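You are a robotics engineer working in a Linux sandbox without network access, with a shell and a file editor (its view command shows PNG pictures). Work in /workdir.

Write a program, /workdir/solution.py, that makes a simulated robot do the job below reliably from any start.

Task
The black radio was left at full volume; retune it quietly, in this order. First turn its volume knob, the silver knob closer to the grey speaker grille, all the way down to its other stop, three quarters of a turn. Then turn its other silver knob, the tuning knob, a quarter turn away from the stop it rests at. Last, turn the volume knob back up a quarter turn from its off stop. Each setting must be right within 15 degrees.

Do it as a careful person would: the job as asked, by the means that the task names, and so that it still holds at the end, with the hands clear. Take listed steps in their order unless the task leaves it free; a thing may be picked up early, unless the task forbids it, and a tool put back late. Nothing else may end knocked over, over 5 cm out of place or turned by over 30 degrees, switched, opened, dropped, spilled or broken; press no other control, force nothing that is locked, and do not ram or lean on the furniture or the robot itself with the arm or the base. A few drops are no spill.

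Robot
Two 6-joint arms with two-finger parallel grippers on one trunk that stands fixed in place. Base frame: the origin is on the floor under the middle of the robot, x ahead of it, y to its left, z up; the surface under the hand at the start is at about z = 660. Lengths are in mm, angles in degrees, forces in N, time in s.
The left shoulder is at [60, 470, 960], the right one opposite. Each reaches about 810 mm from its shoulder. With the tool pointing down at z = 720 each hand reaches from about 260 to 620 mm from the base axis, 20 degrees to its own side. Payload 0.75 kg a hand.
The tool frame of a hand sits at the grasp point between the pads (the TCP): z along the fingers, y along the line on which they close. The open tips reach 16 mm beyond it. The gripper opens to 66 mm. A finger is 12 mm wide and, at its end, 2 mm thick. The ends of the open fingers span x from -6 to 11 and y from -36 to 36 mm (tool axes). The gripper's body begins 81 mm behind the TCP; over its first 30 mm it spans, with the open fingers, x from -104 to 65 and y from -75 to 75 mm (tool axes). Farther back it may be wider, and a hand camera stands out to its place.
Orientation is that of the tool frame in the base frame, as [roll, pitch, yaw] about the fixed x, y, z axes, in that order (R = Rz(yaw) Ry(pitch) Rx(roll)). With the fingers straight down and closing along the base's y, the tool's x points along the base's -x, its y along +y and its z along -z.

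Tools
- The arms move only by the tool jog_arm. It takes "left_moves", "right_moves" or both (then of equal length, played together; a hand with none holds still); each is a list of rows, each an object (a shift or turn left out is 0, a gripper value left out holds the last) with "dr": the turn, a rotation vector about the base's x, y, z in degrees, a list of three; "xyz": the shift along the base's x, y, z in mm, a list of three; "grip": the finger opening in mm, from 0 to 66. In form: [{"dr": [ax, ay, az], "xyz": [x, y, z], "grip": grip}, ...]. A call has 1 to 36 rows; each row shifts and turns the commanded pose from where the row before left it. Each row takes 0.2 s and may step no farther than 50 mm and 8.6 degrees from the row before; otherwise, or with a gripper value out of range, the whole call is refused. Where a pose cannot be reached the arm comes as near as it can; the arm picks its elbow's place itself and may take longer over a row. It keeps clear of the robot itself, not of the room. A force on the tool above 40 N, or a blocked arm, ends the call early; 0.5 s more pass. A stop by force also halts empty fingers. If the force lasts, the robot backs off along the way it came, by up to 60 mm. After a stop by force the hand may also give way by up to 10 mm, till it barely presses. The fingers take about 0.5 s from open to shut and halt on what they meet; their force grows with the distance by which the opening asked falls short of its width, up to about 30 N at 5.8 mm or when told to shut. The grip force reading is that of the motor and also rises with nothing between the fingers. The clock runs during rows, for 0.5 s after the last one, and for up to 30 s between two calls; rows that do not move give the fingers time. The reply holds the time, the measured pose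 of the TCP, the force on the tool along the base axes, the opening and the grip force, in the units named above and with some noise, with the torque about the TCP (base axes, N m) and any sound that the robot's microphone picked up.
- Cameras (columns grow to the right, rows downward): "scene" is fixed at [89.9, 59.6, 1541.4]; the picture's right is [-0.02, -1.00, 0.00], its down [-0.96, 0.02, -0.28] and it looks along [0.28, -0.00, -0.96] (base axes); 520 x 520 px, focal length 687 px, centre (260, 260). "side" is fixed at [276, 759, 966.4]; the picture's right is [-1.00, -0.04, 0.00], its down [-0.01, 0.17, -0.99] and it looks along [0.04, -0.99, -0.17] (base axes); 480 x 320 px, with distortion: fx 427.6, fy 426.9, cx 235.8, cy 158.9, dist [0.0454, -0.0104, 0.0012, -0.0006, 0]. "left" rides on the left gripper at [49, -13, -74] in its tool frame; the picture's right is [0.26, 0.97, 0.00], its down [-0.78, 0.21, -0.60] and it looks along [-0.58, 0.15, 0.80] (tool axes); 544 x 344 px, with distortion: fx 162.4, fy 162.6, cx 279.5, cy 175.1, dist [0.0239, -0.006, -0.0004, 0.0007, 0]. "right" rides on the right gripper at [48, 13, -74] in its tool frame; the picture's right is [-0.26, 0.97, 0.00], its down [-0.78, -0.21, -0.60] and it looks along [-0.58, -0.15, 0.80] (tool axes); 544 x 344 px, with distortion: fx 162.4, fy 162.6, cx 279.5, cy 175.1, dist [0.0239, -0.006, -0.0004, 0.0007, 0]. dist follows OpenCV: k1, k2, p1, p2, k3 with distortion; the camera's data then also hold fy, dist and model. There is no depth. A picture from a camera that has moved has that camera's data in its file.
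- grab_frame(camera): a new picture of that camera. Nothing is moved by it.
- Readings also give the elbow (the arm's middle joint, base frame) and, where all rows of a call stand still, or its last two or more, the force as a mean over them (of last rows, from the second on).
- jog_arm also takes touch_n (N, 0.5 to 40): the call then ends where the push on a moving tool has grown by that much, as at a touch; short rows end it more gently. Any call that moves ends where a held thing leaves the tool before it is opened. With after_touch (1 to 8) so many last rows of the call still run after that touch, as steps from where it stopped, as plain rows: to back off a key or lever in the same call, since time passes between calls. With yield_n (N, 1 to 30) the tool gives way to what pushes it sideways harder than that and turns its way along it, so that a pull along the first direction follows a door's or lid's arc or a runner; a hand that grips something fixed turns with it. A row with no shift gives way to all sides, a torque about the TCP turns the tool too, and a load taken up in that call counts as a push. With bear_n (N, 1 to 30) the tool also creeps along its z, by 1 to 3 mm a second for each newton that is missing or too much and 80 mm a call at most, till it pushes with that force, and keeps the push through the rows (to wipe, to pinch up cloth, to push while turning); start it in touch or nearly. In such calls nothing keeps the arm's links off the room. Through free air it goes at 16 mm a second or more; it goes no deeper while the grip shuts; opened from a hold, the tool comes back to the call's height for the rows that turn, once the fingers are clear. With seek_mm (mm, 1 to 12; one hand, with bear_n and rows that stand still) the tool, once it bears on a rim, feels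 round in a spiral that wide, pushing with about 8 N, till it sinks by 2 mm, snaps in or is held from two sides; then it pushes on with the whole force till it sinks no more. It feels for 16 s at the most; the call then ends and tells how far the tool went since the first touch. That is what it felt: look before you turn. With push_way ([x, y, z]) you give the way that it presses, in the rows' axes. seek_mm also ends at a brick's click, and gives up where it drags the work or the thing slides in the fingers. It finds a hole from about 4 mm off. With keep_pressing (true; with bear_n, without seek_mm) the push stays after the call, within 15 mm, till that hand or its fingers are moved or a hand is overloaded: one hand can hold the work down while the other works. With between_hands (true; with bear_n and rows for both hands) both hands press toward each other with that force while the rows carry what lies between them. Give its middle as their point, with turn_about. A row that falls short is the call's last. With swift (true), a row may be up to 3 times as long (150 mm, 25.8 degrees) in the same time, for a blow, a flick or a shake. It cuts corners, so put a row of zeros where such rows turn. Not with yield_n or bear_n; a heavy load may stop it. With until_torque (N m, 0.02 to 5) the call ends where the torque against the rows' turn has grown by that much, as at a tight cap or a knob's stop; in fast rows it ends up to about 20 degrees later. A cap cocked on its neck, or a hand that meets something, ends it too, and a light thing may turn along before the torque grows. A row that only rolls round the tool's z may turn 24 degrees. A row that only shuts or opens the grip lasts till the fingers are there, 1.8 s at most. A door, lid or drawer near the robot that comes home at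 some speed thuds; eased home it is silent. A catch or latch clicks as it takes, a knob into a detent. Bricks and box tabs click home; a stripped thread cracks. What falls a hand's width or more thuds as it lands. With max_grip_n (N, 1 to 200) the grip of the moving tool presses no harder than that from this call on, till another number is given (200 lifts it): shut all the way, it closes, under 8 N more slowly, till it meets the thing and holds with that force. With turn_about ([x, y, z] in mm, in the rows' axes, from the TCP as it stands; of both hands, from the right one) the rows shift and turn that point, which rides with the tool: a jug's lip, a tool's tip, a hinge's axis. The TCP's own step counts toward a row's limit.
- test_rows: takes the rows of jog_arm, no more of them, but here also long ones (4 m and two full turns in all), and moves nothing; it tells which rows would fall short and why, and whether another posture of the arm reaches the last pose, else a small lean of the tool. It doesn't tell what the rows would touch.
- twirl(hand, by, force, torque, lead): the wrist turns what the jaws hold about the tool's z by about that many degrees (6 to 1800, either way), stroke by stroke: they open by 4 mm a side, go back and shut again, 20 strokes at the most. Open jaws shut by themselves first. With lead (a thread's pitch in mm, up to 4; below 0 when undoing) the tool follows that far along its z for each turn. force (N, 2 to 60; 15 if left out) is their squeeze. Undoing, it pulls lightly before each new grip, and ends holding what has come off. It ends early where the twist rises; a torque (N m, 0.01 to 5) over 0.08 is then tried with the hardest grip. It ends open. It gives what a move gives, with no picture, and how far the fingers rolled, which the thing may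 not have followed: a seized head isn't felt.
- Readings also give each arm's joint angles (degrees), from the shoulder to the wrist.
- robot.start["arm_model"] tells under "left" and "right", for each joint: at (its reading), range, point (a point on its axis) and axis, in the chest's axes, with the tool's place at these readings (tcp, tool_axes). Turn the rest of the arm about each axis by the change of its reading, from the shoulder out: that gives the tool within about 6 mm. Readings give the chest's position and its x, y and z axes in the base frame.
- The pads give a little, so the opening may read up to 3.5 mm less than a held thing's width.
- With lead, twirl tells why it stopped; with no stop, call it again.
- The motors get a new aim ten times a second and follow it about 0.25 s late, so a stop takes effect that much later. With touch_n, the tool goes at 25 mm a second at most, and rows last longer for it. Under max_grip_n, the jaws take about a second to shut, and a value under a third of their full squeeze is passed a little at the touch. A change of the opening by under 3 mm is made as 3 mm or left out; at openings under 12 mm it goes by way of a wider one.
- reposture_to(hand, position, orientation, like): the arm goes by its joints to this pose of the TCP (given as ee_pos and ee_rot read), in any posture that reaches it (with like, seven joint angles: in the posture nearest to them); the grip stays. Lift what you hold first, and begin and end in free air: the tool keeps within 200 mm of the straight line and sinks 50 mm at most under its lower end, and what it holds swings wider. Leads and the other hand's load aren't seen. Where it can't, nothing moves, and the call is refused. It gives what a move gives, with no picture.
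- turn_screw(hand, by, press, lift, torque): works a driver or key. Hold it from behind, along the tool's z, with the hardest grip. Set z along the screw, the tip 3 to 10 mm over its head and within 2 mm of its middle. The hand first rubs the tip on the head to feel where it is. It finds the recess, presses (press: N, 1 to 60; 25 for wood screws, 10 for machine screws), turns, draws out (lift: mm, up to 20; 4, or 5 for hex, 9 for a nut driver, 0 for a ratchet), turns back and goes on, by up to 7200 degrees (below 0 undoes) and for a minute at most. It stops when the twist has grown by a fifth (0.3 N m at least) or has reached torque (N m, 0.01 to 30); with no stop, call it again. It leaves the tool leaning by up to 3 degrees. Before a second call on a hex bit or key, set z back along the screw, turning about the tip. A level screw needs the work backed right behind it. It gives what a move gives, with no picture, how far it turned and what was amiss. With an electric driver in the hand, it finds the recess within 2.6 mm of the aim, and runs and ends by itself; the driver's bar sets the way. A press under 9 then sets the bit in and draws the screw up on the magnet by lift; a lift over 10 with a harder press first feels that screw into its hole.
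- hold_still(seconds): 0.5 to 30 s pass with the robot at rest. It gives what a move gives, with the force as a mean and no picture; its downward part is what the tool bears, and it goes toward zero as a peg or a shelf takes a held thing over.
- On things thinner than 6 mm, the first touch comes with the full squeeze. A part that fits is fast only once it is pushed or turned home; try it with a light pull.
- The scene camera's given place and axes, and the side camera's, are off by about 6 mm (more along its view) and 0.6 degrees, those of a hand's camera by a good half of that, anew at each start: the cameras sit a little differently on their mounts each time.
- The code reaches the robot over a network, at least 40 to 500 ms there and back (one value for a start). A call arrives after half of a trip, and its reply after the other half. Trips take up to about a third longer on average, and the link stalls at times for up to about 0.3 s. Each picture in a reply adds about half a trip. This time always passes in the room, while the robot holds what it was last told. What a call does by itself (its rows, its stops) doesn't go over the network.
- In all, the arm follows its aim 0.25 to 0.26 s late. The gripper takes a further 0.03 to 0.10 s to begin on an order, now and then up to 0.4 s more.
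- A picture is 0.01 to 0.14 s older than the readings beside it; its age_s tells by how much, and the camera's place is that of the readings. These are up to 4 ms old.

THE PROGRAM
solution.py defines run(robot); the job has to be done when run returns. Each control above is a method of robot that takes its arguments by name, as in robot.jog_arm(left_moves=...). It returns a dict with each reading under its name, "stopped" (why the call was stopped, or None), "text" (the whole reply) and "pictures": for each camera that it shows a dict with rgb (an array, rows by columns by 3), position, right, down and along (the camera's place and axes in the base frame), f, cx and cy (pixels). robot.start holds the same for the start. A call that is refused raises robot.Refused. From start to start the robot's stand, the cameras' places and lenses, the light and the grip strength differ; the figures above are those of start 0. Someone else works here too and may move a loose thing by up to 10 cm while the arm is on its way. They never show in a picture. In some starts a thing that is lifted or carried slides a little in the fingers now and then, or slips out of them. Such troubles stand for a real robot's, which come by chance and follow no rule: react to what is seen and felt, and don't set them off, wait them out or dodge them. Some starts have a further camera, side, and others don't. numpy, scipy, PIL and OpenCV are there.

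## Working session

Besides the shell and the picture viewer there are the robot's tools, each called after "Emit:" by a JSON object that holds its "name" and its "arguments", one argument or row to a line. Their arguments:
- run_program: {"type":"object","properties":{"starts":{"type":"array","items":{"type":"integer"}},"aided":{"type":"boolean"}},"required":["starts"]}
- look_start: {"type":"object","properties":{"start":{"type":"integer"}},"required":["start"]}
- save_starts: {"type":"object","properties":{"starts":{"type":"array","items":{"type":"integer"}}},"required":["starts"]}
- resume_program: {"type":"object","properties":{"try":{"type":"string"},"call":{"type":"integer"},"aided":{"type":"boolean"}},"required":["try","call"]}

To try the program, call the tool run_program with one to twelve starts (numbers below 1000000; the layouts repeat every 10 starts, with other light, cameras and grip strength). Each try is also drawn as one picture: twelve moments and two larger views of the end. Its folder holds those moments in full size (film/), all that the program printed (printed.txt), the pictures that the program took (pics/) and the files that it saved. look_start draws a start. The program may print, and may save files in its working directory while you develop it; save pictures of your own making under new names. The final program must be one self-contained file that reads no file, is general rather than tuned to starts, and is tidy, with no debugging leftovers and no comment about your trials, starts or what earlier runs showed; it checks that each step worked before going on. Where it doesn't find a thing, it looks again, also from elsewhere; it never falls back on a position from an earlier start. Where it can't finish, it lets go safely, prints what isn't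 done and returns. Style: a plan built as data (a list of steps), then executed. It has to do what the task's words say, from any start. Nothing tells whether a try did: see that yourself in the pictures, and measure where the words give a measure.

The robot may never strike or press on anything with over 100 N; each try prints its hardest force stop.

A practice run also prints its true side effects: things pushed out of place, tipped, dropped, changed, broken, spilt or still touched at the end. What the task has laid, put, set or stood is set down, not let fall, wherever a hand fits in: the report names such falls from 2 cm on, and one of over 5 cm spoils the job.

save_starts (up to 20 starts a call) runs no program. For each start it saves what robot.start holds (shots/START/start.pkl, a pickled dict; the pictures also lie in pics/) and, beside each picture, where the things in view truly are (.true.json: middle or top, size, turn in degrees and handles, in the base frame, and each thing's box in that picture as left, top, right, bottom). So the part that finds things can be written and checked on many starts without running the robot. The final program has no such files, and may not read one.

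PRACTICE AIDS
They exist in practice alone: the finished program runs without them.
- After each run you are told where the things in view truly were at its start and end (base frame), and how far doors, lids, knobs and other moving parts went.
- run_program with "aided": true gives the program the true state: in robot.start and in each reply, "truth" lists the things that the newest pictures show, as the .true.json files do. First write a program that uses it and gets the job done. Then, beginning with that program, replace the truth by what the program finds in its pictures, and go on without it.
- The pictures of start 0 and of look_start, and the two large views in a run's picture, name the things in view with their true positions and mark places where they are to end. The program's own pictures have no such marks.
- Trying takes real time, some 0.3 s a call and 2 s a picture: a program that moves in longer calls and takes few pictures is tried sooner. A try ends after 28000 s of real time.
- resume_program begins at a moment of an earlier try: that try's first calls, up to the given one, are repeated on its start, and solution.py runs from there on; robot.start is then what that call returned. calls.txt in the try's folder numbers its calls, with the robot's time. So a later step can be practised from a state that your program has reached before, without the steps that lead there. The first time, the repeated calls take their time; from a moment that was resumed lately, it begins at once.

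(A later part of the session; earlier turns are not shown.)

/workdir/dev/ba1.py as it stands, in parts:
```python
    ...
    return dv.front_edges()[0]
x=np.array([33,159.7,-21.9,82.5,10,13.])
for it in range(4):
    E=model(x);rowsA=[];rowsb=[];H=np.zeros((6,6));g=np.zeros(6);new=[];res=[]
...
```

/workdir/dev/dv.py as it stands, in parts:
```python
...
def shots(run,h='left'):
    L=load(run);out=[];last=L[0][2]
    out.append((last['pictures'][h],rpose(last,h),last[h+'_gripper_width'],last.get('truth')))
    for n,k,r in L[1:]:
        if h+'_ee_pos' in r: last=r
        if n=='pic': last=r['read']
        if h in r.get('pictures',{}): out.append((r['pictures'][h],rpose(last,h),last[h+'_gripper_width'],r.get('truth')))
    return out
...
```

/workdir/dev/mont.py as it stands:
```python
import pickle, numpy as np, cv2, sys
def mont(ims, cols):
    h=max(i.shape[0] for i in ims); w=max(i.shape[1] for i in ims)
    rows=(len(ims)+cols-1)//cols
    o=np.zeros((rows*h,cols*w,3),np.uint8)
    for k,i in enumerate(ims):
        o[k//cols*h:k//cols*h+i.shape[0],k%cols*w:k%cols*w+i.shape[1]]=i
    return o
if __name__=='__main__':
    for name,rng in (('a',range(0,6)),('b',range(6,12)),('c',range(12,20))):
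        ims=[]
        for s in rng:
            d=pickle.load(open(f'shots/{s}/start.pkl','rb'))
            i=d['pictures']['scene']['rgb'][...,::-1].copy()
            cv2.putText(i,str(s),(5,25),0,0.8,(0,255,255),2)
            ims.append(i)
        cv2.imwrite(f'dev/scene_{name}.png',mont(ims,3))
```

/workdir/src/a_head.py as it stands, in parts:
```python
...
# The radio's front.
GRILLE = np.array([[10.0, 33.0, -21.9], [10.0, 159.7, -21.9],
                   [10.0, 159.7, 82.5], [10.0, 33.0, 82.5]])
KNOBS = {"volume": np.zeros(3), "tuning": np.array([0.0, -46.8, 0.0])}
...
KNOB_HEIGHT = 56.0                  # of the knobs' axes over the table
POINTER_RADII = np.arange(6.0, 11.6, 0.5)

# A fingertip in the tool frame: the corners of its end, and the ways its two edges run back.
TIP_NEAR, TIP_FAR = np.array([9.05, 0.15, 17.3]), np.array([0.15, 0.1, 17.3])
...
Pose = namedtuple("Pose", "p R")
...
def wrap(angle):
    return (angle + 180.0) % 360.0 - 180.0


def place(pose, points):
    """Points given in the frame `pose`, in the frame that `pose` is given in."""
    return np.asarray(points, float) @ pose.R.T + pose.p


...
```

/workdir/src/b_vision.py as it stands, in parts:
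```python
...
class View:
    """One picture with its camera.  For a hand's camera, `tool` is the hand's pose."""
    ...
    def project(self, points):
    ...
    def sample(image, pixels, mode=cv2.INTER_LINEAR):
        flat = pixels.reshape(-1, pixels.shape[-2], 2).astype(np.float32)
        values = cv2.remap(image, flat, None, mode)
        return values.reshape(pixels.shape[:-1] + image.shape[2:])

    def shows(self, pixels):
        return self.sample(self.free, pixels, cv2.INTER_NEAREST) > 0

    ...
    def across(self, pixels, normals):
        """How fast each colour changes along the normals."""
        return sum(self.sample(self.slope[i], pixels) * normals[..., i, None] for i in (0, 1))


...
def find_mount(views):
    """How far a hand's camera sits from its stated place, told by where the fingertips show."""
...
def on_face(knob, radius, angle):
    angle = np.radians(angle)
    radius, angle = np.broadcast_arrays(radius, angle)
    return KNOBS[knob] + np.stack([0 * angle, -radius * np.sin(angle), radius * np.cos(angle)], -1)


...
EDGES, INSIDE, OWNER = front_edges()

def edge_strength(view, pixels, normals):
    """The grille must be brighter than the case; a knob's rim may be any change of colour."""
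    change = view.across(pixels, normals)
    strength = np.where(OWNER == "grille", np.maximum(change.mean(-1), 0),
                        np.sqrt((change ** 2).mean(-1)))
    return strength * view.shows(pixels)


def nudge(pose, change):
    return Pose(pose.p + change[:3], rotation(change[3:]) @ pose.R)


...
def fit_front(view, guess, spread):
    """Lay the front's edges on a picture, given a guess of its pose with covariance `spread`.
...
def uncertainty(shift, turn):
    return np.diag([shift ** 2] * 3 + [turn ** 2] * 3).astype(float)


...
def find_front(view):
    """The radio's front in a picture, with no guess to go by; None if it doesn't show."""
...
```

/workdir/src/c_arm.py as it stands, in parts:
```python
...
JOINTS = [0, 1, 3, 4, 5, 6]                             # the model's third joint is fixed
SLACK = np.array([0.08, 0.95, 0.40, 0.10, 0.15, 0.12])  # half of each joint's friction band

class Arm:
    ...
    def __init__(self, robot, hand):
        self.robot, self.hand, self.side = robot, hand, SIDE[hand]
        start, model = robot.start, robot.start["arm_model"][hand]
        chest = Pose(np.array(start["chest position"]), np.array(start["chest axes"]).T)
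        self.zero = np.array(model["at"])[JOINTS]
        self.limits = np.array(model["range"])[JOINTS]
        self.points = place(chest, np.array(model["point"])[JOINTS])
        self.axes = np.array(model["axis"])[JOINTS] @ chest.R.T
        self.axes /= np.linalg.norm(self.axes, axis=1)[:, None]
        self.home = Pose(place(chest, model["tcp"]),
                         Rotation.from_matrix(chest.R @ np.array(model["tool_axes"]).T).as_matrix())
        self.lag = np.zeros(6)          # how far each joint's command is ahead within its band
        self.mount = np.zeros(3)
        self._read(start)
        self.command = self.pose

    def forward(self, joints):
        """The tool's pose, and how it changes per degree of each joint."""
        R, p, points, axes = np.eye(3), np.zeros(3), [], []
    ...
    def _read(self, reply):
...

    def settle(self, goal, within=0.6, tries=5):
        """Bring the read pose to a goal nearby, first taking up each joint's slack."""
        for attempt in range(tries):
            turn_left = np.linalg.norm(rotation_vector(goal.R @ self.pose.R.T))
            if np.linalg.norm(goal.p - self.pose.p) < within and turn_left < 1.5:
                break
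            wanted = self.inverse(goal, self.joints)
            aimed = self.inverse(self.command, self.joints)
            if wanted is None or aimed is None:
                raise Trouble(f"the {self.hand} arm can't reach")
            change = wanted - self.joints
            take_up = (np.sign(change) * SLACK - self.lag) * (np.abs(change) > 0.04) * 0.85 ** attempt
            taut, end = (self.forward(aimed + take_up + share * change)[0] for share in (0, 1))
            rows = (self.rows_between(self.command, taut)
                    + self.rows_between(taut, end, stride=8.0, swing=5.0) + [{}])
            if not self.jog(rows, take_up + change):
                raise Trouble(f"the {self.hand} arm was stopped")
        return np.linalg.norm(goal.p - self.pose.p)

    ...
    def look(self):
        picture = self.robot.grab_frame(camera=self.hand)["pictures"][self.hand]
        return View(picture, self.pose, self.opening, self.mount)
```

View /workdir/dev/v.png

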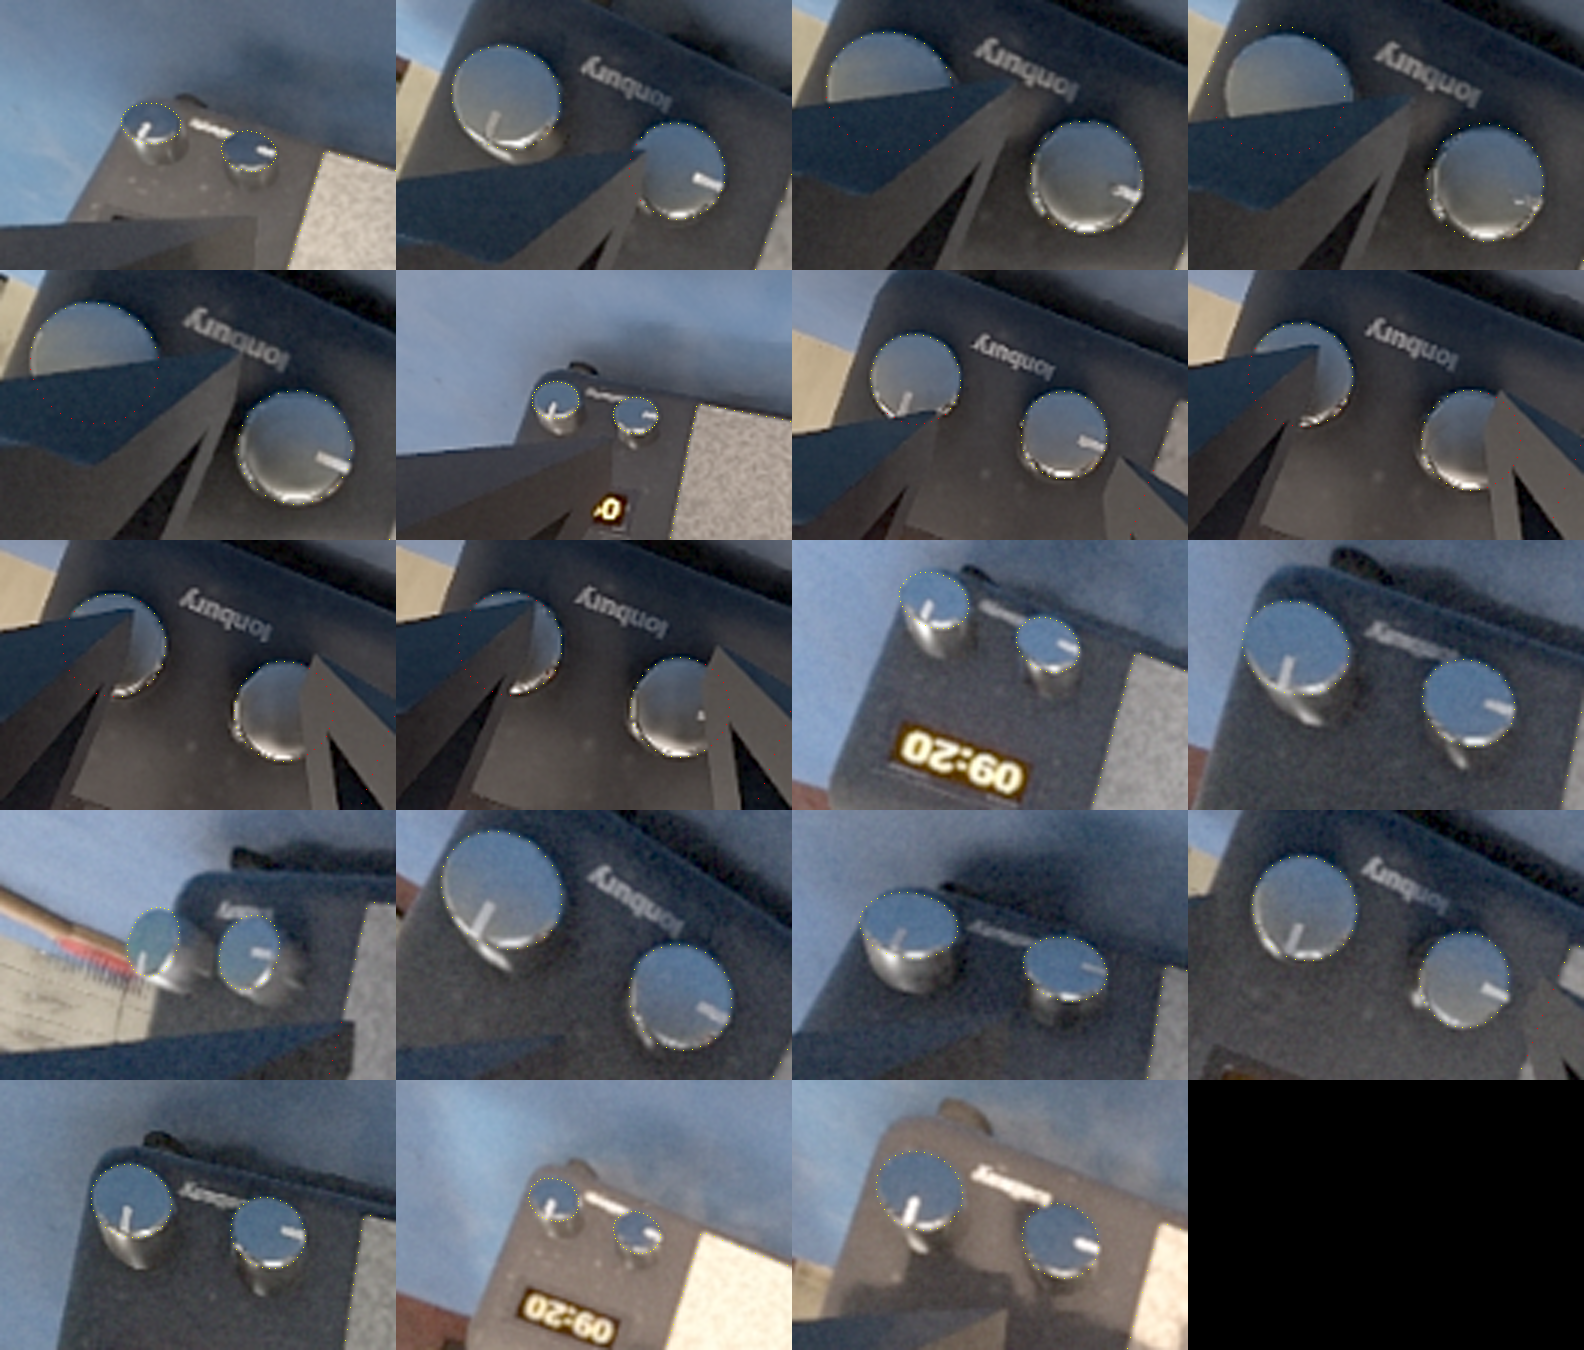

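```bash
cd /workdir; python3 - <<'E'
import re
s=open('src/b_vision.py').read()
old=s[s.index('def edge_strength'):s.index('def nudge')]
new='''def edge_strength(view, pixels, normals):
    """The grille is brighter than the case; a knob's face is brighter or mirrors the blue table."""
    change = view.across(pixels, normals)
    bluer = 0.7 * (change[..., 2] - change[..., 0]) * (OWNER != "grille")
    return np.maximum(np.maximum(change.mean(-1), bluer), 0) * view.shows(pixels)


'''
open('src/b_vision.py','w').write(s.replace(old,new))
s=open('src/a_head.py').read()
s=s.replace('''[[10.0, 33.0, -21.9], [10.0, 159.7, -21.9],
                   [10.0, 159.7, 82.5], [10.0, 33.0, 82.5]]''','''[[13.0, 32.8, -27.2], [13.0, 163.5, -27.2],
                   [13.0, 163.5, 81.2], [13.0, 32.8, 81.2]]''')
open('src/a_head.py','w').write(s)
E
cd dev; sed -i 's/x=np.array(\[33,159.7,-21.9,82.5,10,13.\])/x=np.array([32.8,163.5,-27.2,81.2,13,13.])/; s/range(4):/range(8):/' ba1.py; python3 ba1.py
```

```text
003_start0 4 [459.44  49.91 718.47] [ 0.65 -0.66  0.64] [(1.0, 1.0), (1.0, 0.61), (1.0, 0.67)] [0.66 0.22 0.53 0.26 0.37 0.35]
003_start0 5 [457.52  45.44 718.81] [ 0.21 -1.13  0.22] [(0.84, 1.0), (1.0, 0.86), (1.0, 0.83)] [0.5  0.18 0.3  0.16 0.6  0.24]
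003_start0 6 [452.85  42.96 718.06] [ 0.62 -4.05  2.87] [(0.6, 0.98), (0.75, 0.93), (1.0, 0.89)] [0.41 0.16 0.23 0.14 0.69 0.32]
003_start0 7 [453.51  43.24 717.54] [ 0.13 -4.15  1.1 ] [(0.38, 1.0), (0.94, 1.0), (0.0, 0.0)] [1.29 0.29 0.26 0.24 0.73 0.92]
003_start0 8 [453.34  43.32 717.17] [ 0.31 -2.8   1.6 ] [(0.32, 1.0), (1.0, 0.89), (0.47, 1.0)] [0.44 0.17 0.2  0.16 0.6  0.45]
003_start0 9 [453.98  43.78 717.19] [-0.19 -1.   -0.19] [(0.54, 0.92), (0.81, 1.0), (1.0, 0.92)] [0.3  0.12 0.15 0.1  0.43 0.24]
003_start0 10 [453.16  43.08 717.25] [ 0.29 -2.79  1.68] [(0.35, 1.0), (1.0, 0.86), (0.5, 1.0)] [0.42 0.16 0.2  0.16 0.57 0.41]
003_start0 11 [453.94  43.7  716.98] [-0.17 -1.67 -0.21] [(0.38, 1.0), (1.0, 1.0), (0.0, 0.0)] [1.01 0.19 0.22 0.11 0.57 0.34]
003_start0 12 [453.88  43.33 717.33] [ 0.2  -3.52  0.78] [(0.3, 0.97), (1.0, 0.97), (0.42, 1.0)] [0.46 0.19 0.19 0.17 0.62 0.6 ]
003_start0 13 [452.5   43.8  718.26] [ 1.2  -2.4   0.66] [(0.03, 0.67), (0.0, 0.0), (1.0, 0.89)] [1.47 0.24 0.39 0.43 1.81 2.08]
003_start5 4 [501.08  61.86 707.2 ] [-1.94  2.99  4.25] [(1.0, 1.0), (0.92, 0.94), (1.0, 0.94)] [0.81 0.25 0.59 0.31 0.52 0.45]
003_start5 5 [506.97  67.77 706.95] [-1.52  2.09  4.4 ] [(0.83, 1.0), (1.0, 0.94), (1.0, 1.0)] [0.73 0.21 0.39 0.2  0.83 0.35]
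003_start5 6 [508.    68.55 708.49] [-1.81  0.9   4.66] [(0.44, 0.95), (1.0, 0.92), (0.72, 1.0)] [0.56 0.18 0.26 0.13 0.72 0.31]
003_start5 7 [506.57  68.64 708.12] [-0.96  0.02  7.99] [(0.24, 1.0), (0.69, 0.96), (0.44, 1.0)] [1.35 0.25 0.27 0.29 0.87 1.67]
003_start5 8 [507.93  66.97 708.48] [-1.58  0.27  5.81] [(0.24, 0.91), (0.58, 0.9), (0.61, 1.0)] [0.74 0.23 0.25 0.28 0.62 1.01]
003_start5 9 [508.32  67.29 708.7 ] [-2.12  2.23  5.16] [(0.36, 0.94), (1.0, 0.97), (0.64, 1.0)] [0.5  0.2  0.22 0.13 0.67 0.61]
003_start5 10 [507.66  67.24 708.4 ] [-1.17 -0.38  6.83] [(0.23, 0.95), (0.58, 0.86), (0.5, 1.0)] [0.84 0.22 0.27 0.26 0.68 1.02]
003_start5 11 [507.4   67.53 709.12] [-1.82  1.08  4.38] [(0.29, 1.0), (0.56, 0.95), (0.58, 0.9)] [0.8  0.25 0.23 0.2  1.34 0.95]
003_start5 12 [507.71  67.08 708.93] [-1.15  0.4   7.8 ] [(0.22, 0.95), (0.64, 0.91), (0.31, 1.0)] [1.21 0.22 0.27 0.29 0.8  1.49]
003_start5 13 [505.84  66.24 705.47] [-1.94  0.43  4.95] [(0.05, 1.0), (0.0, 0.0), (0.72, 0.88)] [1.38 0.38 0.45 0.32 2.7  1.49]
004_start3 1 [457.66  36.1  723.88] [ 0.67 -1.27 -2.13] [(1.0, 1.0), (1.0, 0.92), (1.0, 0.81)] [0.51 0.2  0.46 0.23 0.3  0.28]
004_start3 2 [454.46  35.52 721.96] [ 0.59 -1.36 -2.53] [(0.91, 1.0), (1.0, 0.97), (1.0, 0.89)] [0.44 0.17 0.34 0.18 0.35 0.22]
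004_start3 3 [451.75  33.96 720.33] [ 0.36 -1.48 -2.89] [(0.82, 1.0), (1.0, 1.0), (1.0, 0.86)] [0.36 0.15 0.22 0.15 0.51 0.18]
004_start3 4 [436.85  34.09 714.26] [ 0.3   0.25 -3.38] [(0.8, 1.0), (0.78, 0.68), (1.0, 0.61)] [0.31 0.23 0.35 0.22 1.04 0.19]
004_start3 5 [439.04  32.57 715.01] [ 0.03  0.14 -3.46] [(0.75, 1.0), (1.0, 0.94), (1.0, 0.78)] [0.22 0.19 0.25 0.16 0.57 0.17]
004_start3 6 [450.33  32.94 719.54] [ 0.27 -1.4  -3.02] [(0.81, 1.0), (1.0, 1.0), (1.0, 0.92)] [0.31 0.15 0.19 0.13 0.5  0.16]
004_start3 7 [448.66  32.44 718.47] [ 0.22 -0.76 -3.34] [(0.72, 1.0), (1.0, 0.94), (1.0, 0.94)] [0.31 0.14 0.19 0.12 0.47 0.18]
004_start3 8 [452.75  35.46 720.24] [ 0.44 -1.68 -2.75] [(0.69, 1.0), (1.0, 1.0), (1.0, 0.94)] [0.43 0.15 0.28 0.15 0.52 0.35]
004_start3 9 [455.37  41.52 718.76] [ 1.11 -1.07 -2.2 ] [(0.76, 1.0), (1.0, 0.92), (1.0, 0.81)] [0.36 0.15 0.29 0.16 0.41 0.16]
004_start3 10 [451.56  34.88 719.87] [ 0.39 -1.59 -2.84] [(0.81, 1.0), (1.0, 1.0), (1.0, 0.92)] [0.31 0.14 0.21 0.13 0.46 0.15]
004_start3 11 [450.94  33.3  719.89] [-0.21 -2.3  -4.1 ] [(0.49, 0.94), (1.0, 0.92), (1.0, 0.92)] [0.58 0.16 0.19 0.21 0.47 0.59]
004_start7 1 [485.66 103.71 703.24] [-2.46  3.99  2.15] [(1.0, 1.0), (1.0, 0.92), (1.0, 0.89)] [0.71 0.22 0.66 0.29 0.35 0.31]
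004_start7 2 [493.32 105.03 709.16] [-2.52  3.09  2.77] [(0.98, 1.0), (1.0, 0.97), (1.0, 0.89)] [0.38 0.16 0.35 0.17 0.26 0.18]
004_start7 3 [496.04 110.02 708.51] [-2.19  2.78  3.16] [(0.8, 1.0), (1.0, 1.0), (1.0, 0.94)] [0.36 0.14 0.26 0.13 0.34 0.16]
004_start8 1 [517.07  52.41 722.61] [ 3.81 -1.39 -1.21] [(1.0, 1.0), (1.0, 0.83), (1.0, 0.94)] [0.81 0.25 0.61 0.29 0.46 0.42]
004_start8 2 [514.25  51.23 720.02] [ 3.88 -0.91 -2.01] [(0.85, 1.0), (1.0, 0.86), (1.0, 0.86)] [0.54 0.19 0.4  0.2  0.45 0.24]
004_start8 3 [513.3   46.45 721.69] [ 3.57 -1.51 -2.21] [(0.78, 1.0), (1.0, 0.86), (1.0, 0.92)] [0.45 0.17 0.28 0.16 0.71 0.22]
004_start8 4 [501.51  33.83 722.21] [ 0.83 -2.6  -4.05] [(0.75, 1.0), (0.0, 0.0), (0.14, 0.6)] [1.21 0.32 0.56 0.31 1.77 0.57]
[ 32.77 163.93 -27.41  81.33  13.16  13.03] [0.06 0.28 0.13 0.11 0.15 0.02] [0.15 0.37 0.33]
[ 32.77 164.1  -27.48  81.37  13.25  13.04] [0.06 0.28 0.13 0.11 0.15 0.02] [0.15 0.35 0.31]
[ 32.77 164.16 -27.5   81.39  13.28  13.04] [0.06 0.28 0.13 0.11 0.16 0.02] [0.15 0.36 0.31]
[ 32.78 164.2  -27.51  81.41  13.29  13.04] [0.06 0.28 0.13 0.11 0.16 0.02] [0.15 0.36 0.31]
[ 32.78 164.21 -27.51  81.42  13.29  13.04] [0.06 0.28 0.13 0.11 0.16 0.02] [0.16 0.36 0.31]
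[ 32.78 164.22 -27.51  81.42  13.29  13.04] [0.06 0.28 0.13 0.11 0.16 0.02] [0.16 0.36 0.31]
[ 32.78 164.23 -27.52  81.42  13.29  13.04] [0.06 0.28 0.13 0.11 0.16 0.02] [0.16 0.36 0.31]
[ 32.78 164.22 -27.51  81.43  13.29  13.04] [0.06 0.28 0.13 0.11 0.16 0.02] [0.16 0.36 0.31]
```

```bash
cd /workdir; python3 - <<'E'
s=open('src/a_head.py').read()
s=s.replace('''[[13.0, 32.8, -27.2], [13.0, 163.5, -27.2],
                   [13.0, 163.5, 81.2], [13.0, 32.8, 81.2]]''','''[[13.3, 32.8, -27.5], [13.3, 164.2, -27.5],
                   [13.3, 164.2, 81.4], [13.3, 32.8, 81.4]]''')
s=s.replace("POINTER_RADII = np.arange(6.0, 11.6, 0.5)\n","POINTER_RADII = np.arange(6.0, 11.6, 0.5)\nPOINTER_PROUD = 1.5                 # how far a pointer stands before its knob's rim\n")
open('src/a_head.py','w').write(s)
s=open('src/b_vision.py').read()
s+='''

def read_pointer(view, radio, knob):
    """How much each whole degree of a knob's face looks like the white pointer."""
    angles = np.arange(360.0)[:, None]
    white = np.sqrt(view.smooth[..., :2].mean(2) + 4)
    middle = on_face(knob, POINTER_RADII, angles) - [POINTER_PROUD, 0, 0]
    sideways = on_face(knob, 1.0, angles + 90) - KNOBS[knob]
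    pixels = [view.project(place(radio, middle + d * sideways)) for d in (-2.8, -0.6, 0.6, 2.8)]
    left, a, b, right = (view.sample(white, p) for p in pixels)
    ridge = (a + b) / 2 - np.maximum(left, right)
    ridge = np.sort(ridge * np.all([view.shows(p) for p in pixels], 0), 1)
    return ridge[:, 1:-3].mean(1)
'''
open('src/b_vision.py','w').write(s)
s=open('src/c_arm.py').read()
s=s.replace("np.array([0.08, 0.95, 0.40, 0.10, 0.15, 0.12])","np.array([0.06, 0.90, 0.25, 0.00, 0.10, 0.00])")
s=s.replace("within=0.6, tries=5","within=1.5, tries=4")
s=s.replace('''        self._read(start)
        self.command = self.pose
''','''        self._read(start)
        self.command = self.pose
        camera = View(start["pictures"][hand])
        self.from_camera = Pose(camera.axes @ (self.pose.p - camera.position), camera.axes @ self.pose.R)
''')
s=s.replace('''        return View(picture, self.pose, self.opening, self.mount)
''','''        return self.view(picture)

    def view(self, picture):
        camera = Pose(np.array(picture["position"], float),
                      np.array([picture["right"], picture["down"], picture["along"]], float).T)
        tool = Pose(place(camera, self.from_camera.p), camera.R @ self.from_camera.R)
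        return View(picture, tool, self.opening, self.mount)
''')
open('src/c_arm.py','w').write(s)
E
cd dev; cat > t2.py <<'E'
from dv import *
import dv
data=[]
for run in('003_start0','003_start5','004_start3','004_start7','004_start8'):
    S=shots(run);m=find_mount([View(p,T,w) for p,T,w,_ in S[:3]])
    pose=None
    for n,(p,T,w,tr) in enumerate(S):
        if n<(4 if run[:3]=='003' else 1): continue
        v=View(p,T,w,m)
        f=find_front(v) if pose is None else fit_front(v,fit_front(v,pose,uncertainty(5,3)).pose,uncertainty(3,3))
        pose=f.pose;data.append((run,n,v,f))
for pr in(0.5,1,1.5,2):
    dv.POINTER_PROUD=pr;E=[]
    for run,n,v,f in data:
        for k,t in(('volume',270),('tuning',0)):
            if f.seen[k]<.9: continue
            s=read_pointer(v,f.pose,k);a=s.argmax();o=s[np.abs(wrap(np.arange(360)-a))>20].max()
            E.append((wrap(a-t),s.max(),o,k=='volume'))
    E=np.array(E);ok=np.abs(E[:,0])<15
    print(pr,ok.mean(),[(E[ok&(E[:,3]==j),0].mean().round(1),E[ok&(E[:,3]==j),0].std().round(1)) for j in(1,0)])
    if pr==1.5: print(E[:,:3].T)
E
python3 t2.py
```

```text
0.5 0.9215686274509803 [(np.float64(-5.9), np.float64(4.6)), (np.float64(4.5), np.float64(2.8))]
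1 0.9607843137254902 [(np.float64(-5.1), np.float64(4.3)), (np.float64(3.2), np.float64(2.3))]
1.5 1.0 [(np.float64(-3.7), np.float64(3.4)), (np.float64(2.6), np.float64(2.9))]
[[-10.     4.    -5.     3.    -2.     1.     1.     1.     4.     0.     0.     0.    -6.     2.    -2.     1.    -1.    -4.    -8.     4.    -6.     2.    -4.     2.    10.    -3.    11.    -2.
    4.    -2.     3.    -2.     0.   -11.     4.    -3.     2.    -2.    -2.    -5.     0.    -6.     2.    -3.     2.    -8.     3.    -7.     4.    -5.     3.  ]
 [  2.26   2.72   4.55   5.12   1.04   4.     2.85   1.7    0.68   4.81   3.59   0.11   1.88   2.15   3.06   2.95   2.7    1.89   1.9    2.82   2.41   2.82   2.85   2.67   0.75   2.51   1.29   3.04
    2.61   2.41   2.38   3.66   2.29   1.03   1.19   3.4    3.05   2.95   1.43   2.58   2.23   3.06   3.53   3.8    2.86   1.55   2.28   3.19   3.44   4.57   5.02]
 [ -0.03   0.14  -0.03   0.01   0.01   0.02   0.04   0.02   0.02  -0.11  -0.05   0.     0.15   0.02   0.05   0.03   0.05  -0.06   0.09   0.04   0.18   0.13   0.06   0.03  -0.03   0.11   0.07   0.03
    0.03   0.12   0.07   0.1    0.11   0.09   0.07   0.07   0.04   0.07   0.02   0.06   0.05   0.07   0.06   0.08   0.05   0.06  -0.04   0.03   0.04   0.03   0.03]]
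2 1.0 [(np.float64(-2.1), np.float64(2.6)), (np.float64(1.0), np.float64(1.9))]
```

```bash
cd /workdir; ls; ls src dev runs; cat src/a_head.py
```

```text
dev
pics
runs
shots
solution.py
src
start0
dev:
ba0.py
ba1.py
dv.py
fing.py
fing2.py
fr.py
keep.pkl
kin.py
lib0.py
m2.py
mont.py
rad.py
rec.py
scene_a.png
scene_b.png
scene_c.png
show.py
side.png
t1.py
t2.py
v.png
z.png

runs:
002_start0
003_start0
003_start5
004_start3
004_start7
004_start8
005_start3

src:
a_head.py
b_vision.py
c_arm.py
"""Retune the radio: volume down to its stop, tuning a quarter turn, volume up a quarter turn.

The knobs sit too low for a level hand, so the hand comes in tilted, pinches a knob lightly
with its fingertips and turns it in short strokes of the last wrist joint.  The hand's camera
keeps track of the radio's front and reads the knob's pointer after every stroke.

Lengths are in mm and angles in degrees.  The radio's frame has its origin in the middle of the
volume knob's face, x into the radio, y to the left and z up.  A pointer's angle counts
clockwise from twelve o'clock.
"""
from collections import namedtuple

import cv2
import numpy as np
from scipy.spatial.transform import Rotation

# The radio's front.
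GRILLE = np.array([[13.3, 32.8, -27.5], [13.3, 164.2, -27.5],
                   [13.3, 164.2, 81.4], [13.3, 32.8, 81.4]])
KNOBS = {"volume": np.zeros(3), "tuning": np.array([0.0, -46.8, 0.0])}
KNOB_RADIUS = 13.0
KNOB_HEIGHT = 56.0                  # of the knobs' axes over the table
POINTER_RADII = np.arange(6.0, 11.6, 0.5)
POINTER_PROUD = 1.5                 # how far a pointer stands before its knob's rim

# A fingertip in the tool frame: the corners of its end, and the ways its two edges run back.
TIP_NEAR, TIP_FAR = np.array([9.05, 0.15, 17.3]), np.array([0.15, 0.1, 17.3])
OUTER_EDGE, INNER_EDGE = np.array([7.05, 21.5, -40.0]), np.array([-6.5, 0.0, -40.0])

SIDE = {"left": 1.0, "right": -1.0}
Pose = namedtuple("Pose", "p R")


class Trouble(Exception):
    """A step could not be done."""


def rotation(vector):
    return Rotation.from_rotvec(np.asarray(vector, float), degrees=True).as_matrix()


def rotation_vector(matrix):
    return Rotation.from_matrix(matrix).as_rotvec(degrees=True)


def wrap(angle):
    return (angle + 180.0) % 360.0 - 180.0


def place(pose, points):
    """Points given in the frame `pose`, in the frame that `pose` is given in."""
    return np.asarray(points, float) @ pose.R.T + pose.p


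def tool_axes(tilt, lean=0.0, roll=0.0):
    """Fingers that point along x, dipped by `tilt`, swung about x by `lean`, then rolled."""
    return (rotation([lean, 0, 0]) @ rotation([0, tilt - 90, 0])
            @ np.diag([-1.0, 1.0, -1.0]) @ rotation([0, 0, roll]))


def grid(*axes):
    return np.stack(np.meshgrid(*axes, indexing="ij"), -1).reshape(-1, len(axes))
```

```bash
cd /workdir; cat src/b_vision.py
```

```text
# ---------------------------------------------------------------------------------- seeing

class View:
    """One picture with its camera.  For a hand's camera, `tool` is the hand's pose."""

    def __init__(self, picture, tool=None, opening=None, mount=np.zeros(3)):
        self.rgb = picture["rgb"].astype(np.float32)
        self.axes = np.array([picture["right"], picture["down"], picture["along"]], float)
        self.position = np.array(picture["position"], float)
        self.focal = np.array([picture["f"], picture.get("fy", picture["f"])], float)
        self.centre = np.array([picture["cx"], picture["cy"]], float)
        self.dist = np.array(picture.get("dist", np.zeros(5)), float)
        self.smooth = cv2.GaussianBlur(self.rgb, (0, 0), 0.7)
        root = np.sqrt(self.smooth + 4)
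        self.slope = [cv2.Sobel(root, -1, 1, 0) / 8, cv2.Sobel(root, -1, 0, 1) / 8]
        self.tool, self.opening = tool, opening
        self.free = np.zeros(self.rgb.shape[:2], np.uint8)
        self.free[2:-2, 2:-2] = 1
        if tool is not None:
            self.position = self.position + tool.R @ mount
            self._hide_fingers()

    def _hide_fingers(self):
        rows, columns = self.free.shape
        hidden = np.zeros_like(self.free)
        for side in (-1, 1):
            near, far, outer, inner = fingertip(side, self.opening)
            outline = self.project(place(self.tool, [
                far + 2.1 * inner, far, near, near + 0.8 * outer,
                near + 0.8 * outer + [10, side * 70, 0]]))
            below = [[outline[-1, 0] + side * columns, 2 * rows], [outline[0, 0], 2 * rows]]
            cv2.fillPoly(hidden, [np.round(np.vstack([outline, below])).astype(np.int32)], 1)
        self.free[cv2.dilate(hidden, np.ones((5, 5), np.uint8)) > 0] = 0

    def project(self, points):
        q = (np.asarray(points) - self.position) @ self.axes.T
        depth = np.maximum(q[..., 2], 1e-3)
        x, y = np.clip(q[..., 0] / depth, -2.5, 2.5), np.clip(q[..., 1] / depth, -2.5, 2.5)
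        k1, k2, p1, p2, k3 = self.dist
        r = x * x + y * y
        gain = 1 + r * (k1 + r * (k2 + r * k3))
        return np.stack([x * gain + 2 * p1 * x * y + p2 * (r + 2 * x * x),
                         y * gain + 2 * p2 * x * y + p1 * (r + 2 * y * y)], -1) * self.focal + self.centre

    def straighten(self, pixels):
        """Pixels as points of an ideal camera with focal length 1."""
        flat = (np.asarray(pixels, float) - self.centre) / self.focal
        return cv2.undistortPoints(flat[:, None], np.eye(3), self.dist)[:, 0]

    @staticmethod
    def sample(image, pixels, mode=cv2.INTER_LINEAR):
        flat = pixels.reshape(-1, pixels.shape[-2], 2).astype(np.float32)
        values = cv2.remap(image, flat, None, mode)
        return values.reshape(pixels.shape[:-1] + image.shape[2:])

    def shows(self, pixels):
        return self.sample(self.free, pixels, cv2.INTER_NEAREST) > 0

    def normals(self, points, inward):
        """Pixels of edge points (each with its tangent's end), and the edges' unit normals."""
        pixels = self.project(points[0])
        along = self.project(points[1]) - pixels
        normals = np.stack([-along[:, 1], along[:, 0]], 1) / np.linalg.norm(along, axis=1)[:, None]
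        if inward is not None:
            normals *= np.sign(((self.project(inward) - pixels) * normals).sum(1))[:, None]
        return pixels, normals

    def across(self, pixels, normals):
        """How fast each colour changes along the normals."""
        return sum(self.sample(self.slope[i], pixels) * normals[..., i, None] for i in (0, 1))


def fingertip(side, opening):
    flip, out = np.array([1, side, 1]), np.array([0, side * opening / 2, 0])
    return TIP_NEAR * flip + out, TIP_FAR * flip + out, OUTER_EDGE * flip, INNER_EDGE * flip


def segment(start, end, count):
    """Points along a straight edge, and the ends of their tangents."""
    share = (np.arange(count)[:, None] + 0.5) / count
    return np.stack([start + share * (end - start), start + (share + 0.01) * (end - start)])


def find_mount(views):
    """How far a hand's camera sits from its stated place, told by where the fingertips show."""
    mount = np.zeros(3)
    for span, step in ((12.0, 1.0), (1.0, 0.2)):
        tried = mount + grid(*[np.arange(-span, span + step / 2, step)] * 3)
        score = np.zeros(len(tried))
        for view in views:
            parts = []
            for side in (-1, 1):
                near, far, outer, inner = fingertip(side, view.opening)
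                parts += [segment(near + 0.5 * outer, near, 14), segment(near, far, 8),
                          segment(far, far + 0.25 * inner, 8)]
            edge = np.concatenate(parts, 1)
            _, normals = view.normals(place(view.tool, edge - mount), None)
            pixels = view.project(place(view.tool, edge[0] - tried[:, None]))
            score += np.sqrt(np.linalg.norm(view.across(pixels, normals), axis=2)).mean(1)
        mount = tried[score.argmax()]
    return mount


def on_face(knob, radius, angle):
    angle = np.radians(angle)
    radius, angle = np.broadcast_arrays(radius, angle)
    return KNOBS[knob] + np.stack([0 * angle, -radius * np.sin(angle), radius * np.cos(angle)], -1)


def front_edges():
    """Edge points of the radio's front: the points, a point inside each, and whose they are."""
    points = [segment(GRILLE[i], GRILLE[(i + 1) % 4], 24) for i in range(4)]
    inside, owner = [np.tile(GRILLE.mean(0), (96, 1))], ["grille"] * 96
    around = np.arange(0.0, 360.0, 10.0)
    for knob, middle in KNOBS.items():
        points.append(np.stack([on_face(knob, KNOB_RADIUS, around + d) for d in (0.0, 0.5)]))
        inside.append(np.tile(middle, (len(around), 1)))
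        owner += [knob] * len(around)
    return np.concatenate(points, 1), np.concatenate(inside), np.array(owner)


EDGES, INSIDE, OWNER = front_edges()


def edge_strength(view, pixels, normals):
    """The grille is brighter than the case; a knob's face is brighter or mirrors the blue table."""
    change = view.across(pixels, normals)
    bluer = 0.7 * (change[..., 2] - change[..., 0]) * (OWNER != "grille")
    return np.maximum(np.maximum(change.mean(-1), bluer), 0) * view.shows(pixels)


def nudge(pose, change):
    return Pose(pose.p + change[:3], rotation(change[3:]) @ pose.R)


Fit = namedtuple("Fit", "pose spread seen matched")


def fit_front(view, guess, spread):
    """Lay the front's edges on a picture, given a guess of its pose with covariance `spread`.

    `seen` and `matched` give, for the grille and each knob, the share of its outline that is in
    view and the share of that which lies on an edge of the picture.
    """
    trust = np.linalg.inv(spread)
    reach = np.clip(3 * np.sqrt(np.diag(spread)[:3]), 3, 18)
    shifts = grid(*[np.linspace(-r, r, n) for r, n in zip(reach, (9, 25, 25))])
    _, normals = view.normals(place(guess, EDGES), place(guess, INSIDE))
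    pixels = view.project(place(guess, EDGES[0]) + shifts[:, None])
    score = np.sqrt(edge_strength(view, pixels, normals)).sum(1)
    change = np.r_[shifts[(score - ((shifts / reach) ** 2).sum(1) * 3).argmax()], 0, 0, 0]

    for width in (4.0, 3.0, 2.0, 1.5, 1.5, 1.5):
        pose = nudge(guess, change)
        pixels, normals = view.normals(place(pose, EDGES), place(pose, INSIDE))
        offsets = np.arange(-width - 1, width + 1.01, 0.25)
        line = pixels + offsets[:, None, None] * normals
        strength = edge_strength(view, line, normals)
        peak = (strength * np.exp(-0.5 * (offsets[:, None] / (1.5 * width)) ** 2)).argmax(0)
        top = strength[peak, np.arange(len(peak))]
        around = np.abs(offsets[:, None] - offsets[peak]) <= 1.0
        mass = np.maximum(strength - 0.6 * top, 0) * around + 1e-9 * around
        miss = (mass * offsets[:, None]).sum(0) / mass.sum(0)
        seen = view.shows(line[np.abs(offsets) <= 1.5]).all(0)
        weight = (seen * np.clip(top / 0.4, 0, 1) ** 2 / (1 + (miss / (0.4 * width)) ** 2)
                  * np.where(OWNER == "grille", 1.5, 0.8))
        slopes = np.stack([((view.project(place(nudge(pose, 0.01 * e), EDGES[0])) - pixels)
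                            * normals).sum(1) / 0.01 for e in np.eye(6)], 1)
        information = slopes.T @ (weight[:, None] * slopes) + trust
        change = change + np.linalg.solve(information, slopes.T @ (weight * miss) - trust @ change)

    hit = seen & (top > 0.12) & (np.abs(miss) < 1.1)
    parts = {name: OWNER == name for name in ["grille", *KNOBS]}
    return Fit(nudge(guess, change), np.linalg.inv(information),
               {name: seen[own].mean() for name, own in parts.items()},
               {name: hit[own].sum() / max(seen[own].sum(), 1) for name, own in parts.items()})


def uncertainty(shift, turn):
    return np.diag([shift ** 2] * 3 + [turn ** 2] * 3).astype(float)


def pale_quadrangles(view):
    """Corners of the pale, four-sided patches in a picture."""
    pale = cv2.GaussianBlur(view.rgb.min(2), (0, 0), 1.0)
    found = []
    for level in np.geomspace(25, 220, 14):
        patches = cv2.morphologyEx((pale > level).astype(np.uint8) & view.free,
                                   cv2.MORPH_OPEN, np.ones((3, 3), np.uint8))
        for outline in cv2.findContours(patches, cv2.RETR_LIST, cv2.CHAIN_APPROX_NONE)[0]:
            area = cv2.contourArea(outline)
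            if not 300 < area < 40000:
                continue
            hull = cv2.convexHull(outline)
            corners = cv2.approxPolyDP(hull, 0.035 * cv2.arcLength(hull, True), True)
            if len(corners) == 4 and 0.85 < area / cv2.contourArea(corners) < 1.25:
                corners = corners[:, 0].astype(float)
                if not any(np.abs(np.sort(corners, 0) - np.sort(c, 0)).max() < 3 for c in found):
                    found.append(corners)
    return found


def stands_upright(pose, view):
    facing = (pose.p - view.position) @ pose.R[:, 0] > 0
    return facing and pose.R[2, 2] > np.cos(np.radians(16)) and pose.R[0, 0] > 0.5


def find_front(view):
    """The radio's front in a picture, with no guess to go by; None if it doesn't show."""
    best, best_score = None, 0.0
    for corners in pale_quadrangles(view):
        flat = view.straighten(corners)
        for order in [np.roll(np.arange(4)[::way], k) for way in (1, -1) for k in range(4)]:
            _, turns, shifts, errors = cv2.solvePnPGeneric(GRILLE, flat[order], np.eye(3), None,
                                                           flags=cv2.SOLVEPNP_IPPE)
            for turn, shift, error in zip(turns, shifts, np.ravel(errors)):
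                if not error * view.focal[0] < 3.0:
                    continue
                guess = Pose(view.position + view.axes.T @ shift[:, 0],
                             view.axes.T @ cv2.Rodrigues(turn)[0])
                if not (stands_upright(guess, view) and np.linalg.norm(guess.p[:2]) < 900):
                    continue
                fit = fit_front(view, guess, uncertainty(6, 6))
                fit = fit_front(view, fit.pose, uncertainty(4, 4))
                shares = [fit.seen[name] * fit.matched[name] for name in fit.seen]
                if (stands_upright(fit.pose, view) and shares[0] > 0.7 and min(shares[1:]) > 0.4
                        and sum(shares) > best_score):
                    best, best_score = fit, sum(shares)
    return best


def read_pointer(view, radio, knob):
    """How much each whole degree of a knob's face looks like the white pointer."""
    angles = np.arange(360.0)[:, None]
    white = np.sqrt(view.smooth[..., :2].mean(2) + 4)
    middle = on_face(knob, POINTER_RADII, angles) - [POINTER_PROUD, 0, 0]
    sideways = on_face(knob, 1.0, angles + 90) - KNOBS[knob]
    pixels = [view.project(place(radio, middle + d * sideways)) for d in (-2.8, -0.6, 0.6, 2.8)]
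    left, a, b, right = (view.sample(white, p) for p in pixels)
    ridge = (a + b) / 2 - np.maximum(left, right)
    ridge = np.sort(ridge * np.all([view.shows(p) for p in pixels], 0), 1)
    return ridge[:, 1:-3].mean(1)
```

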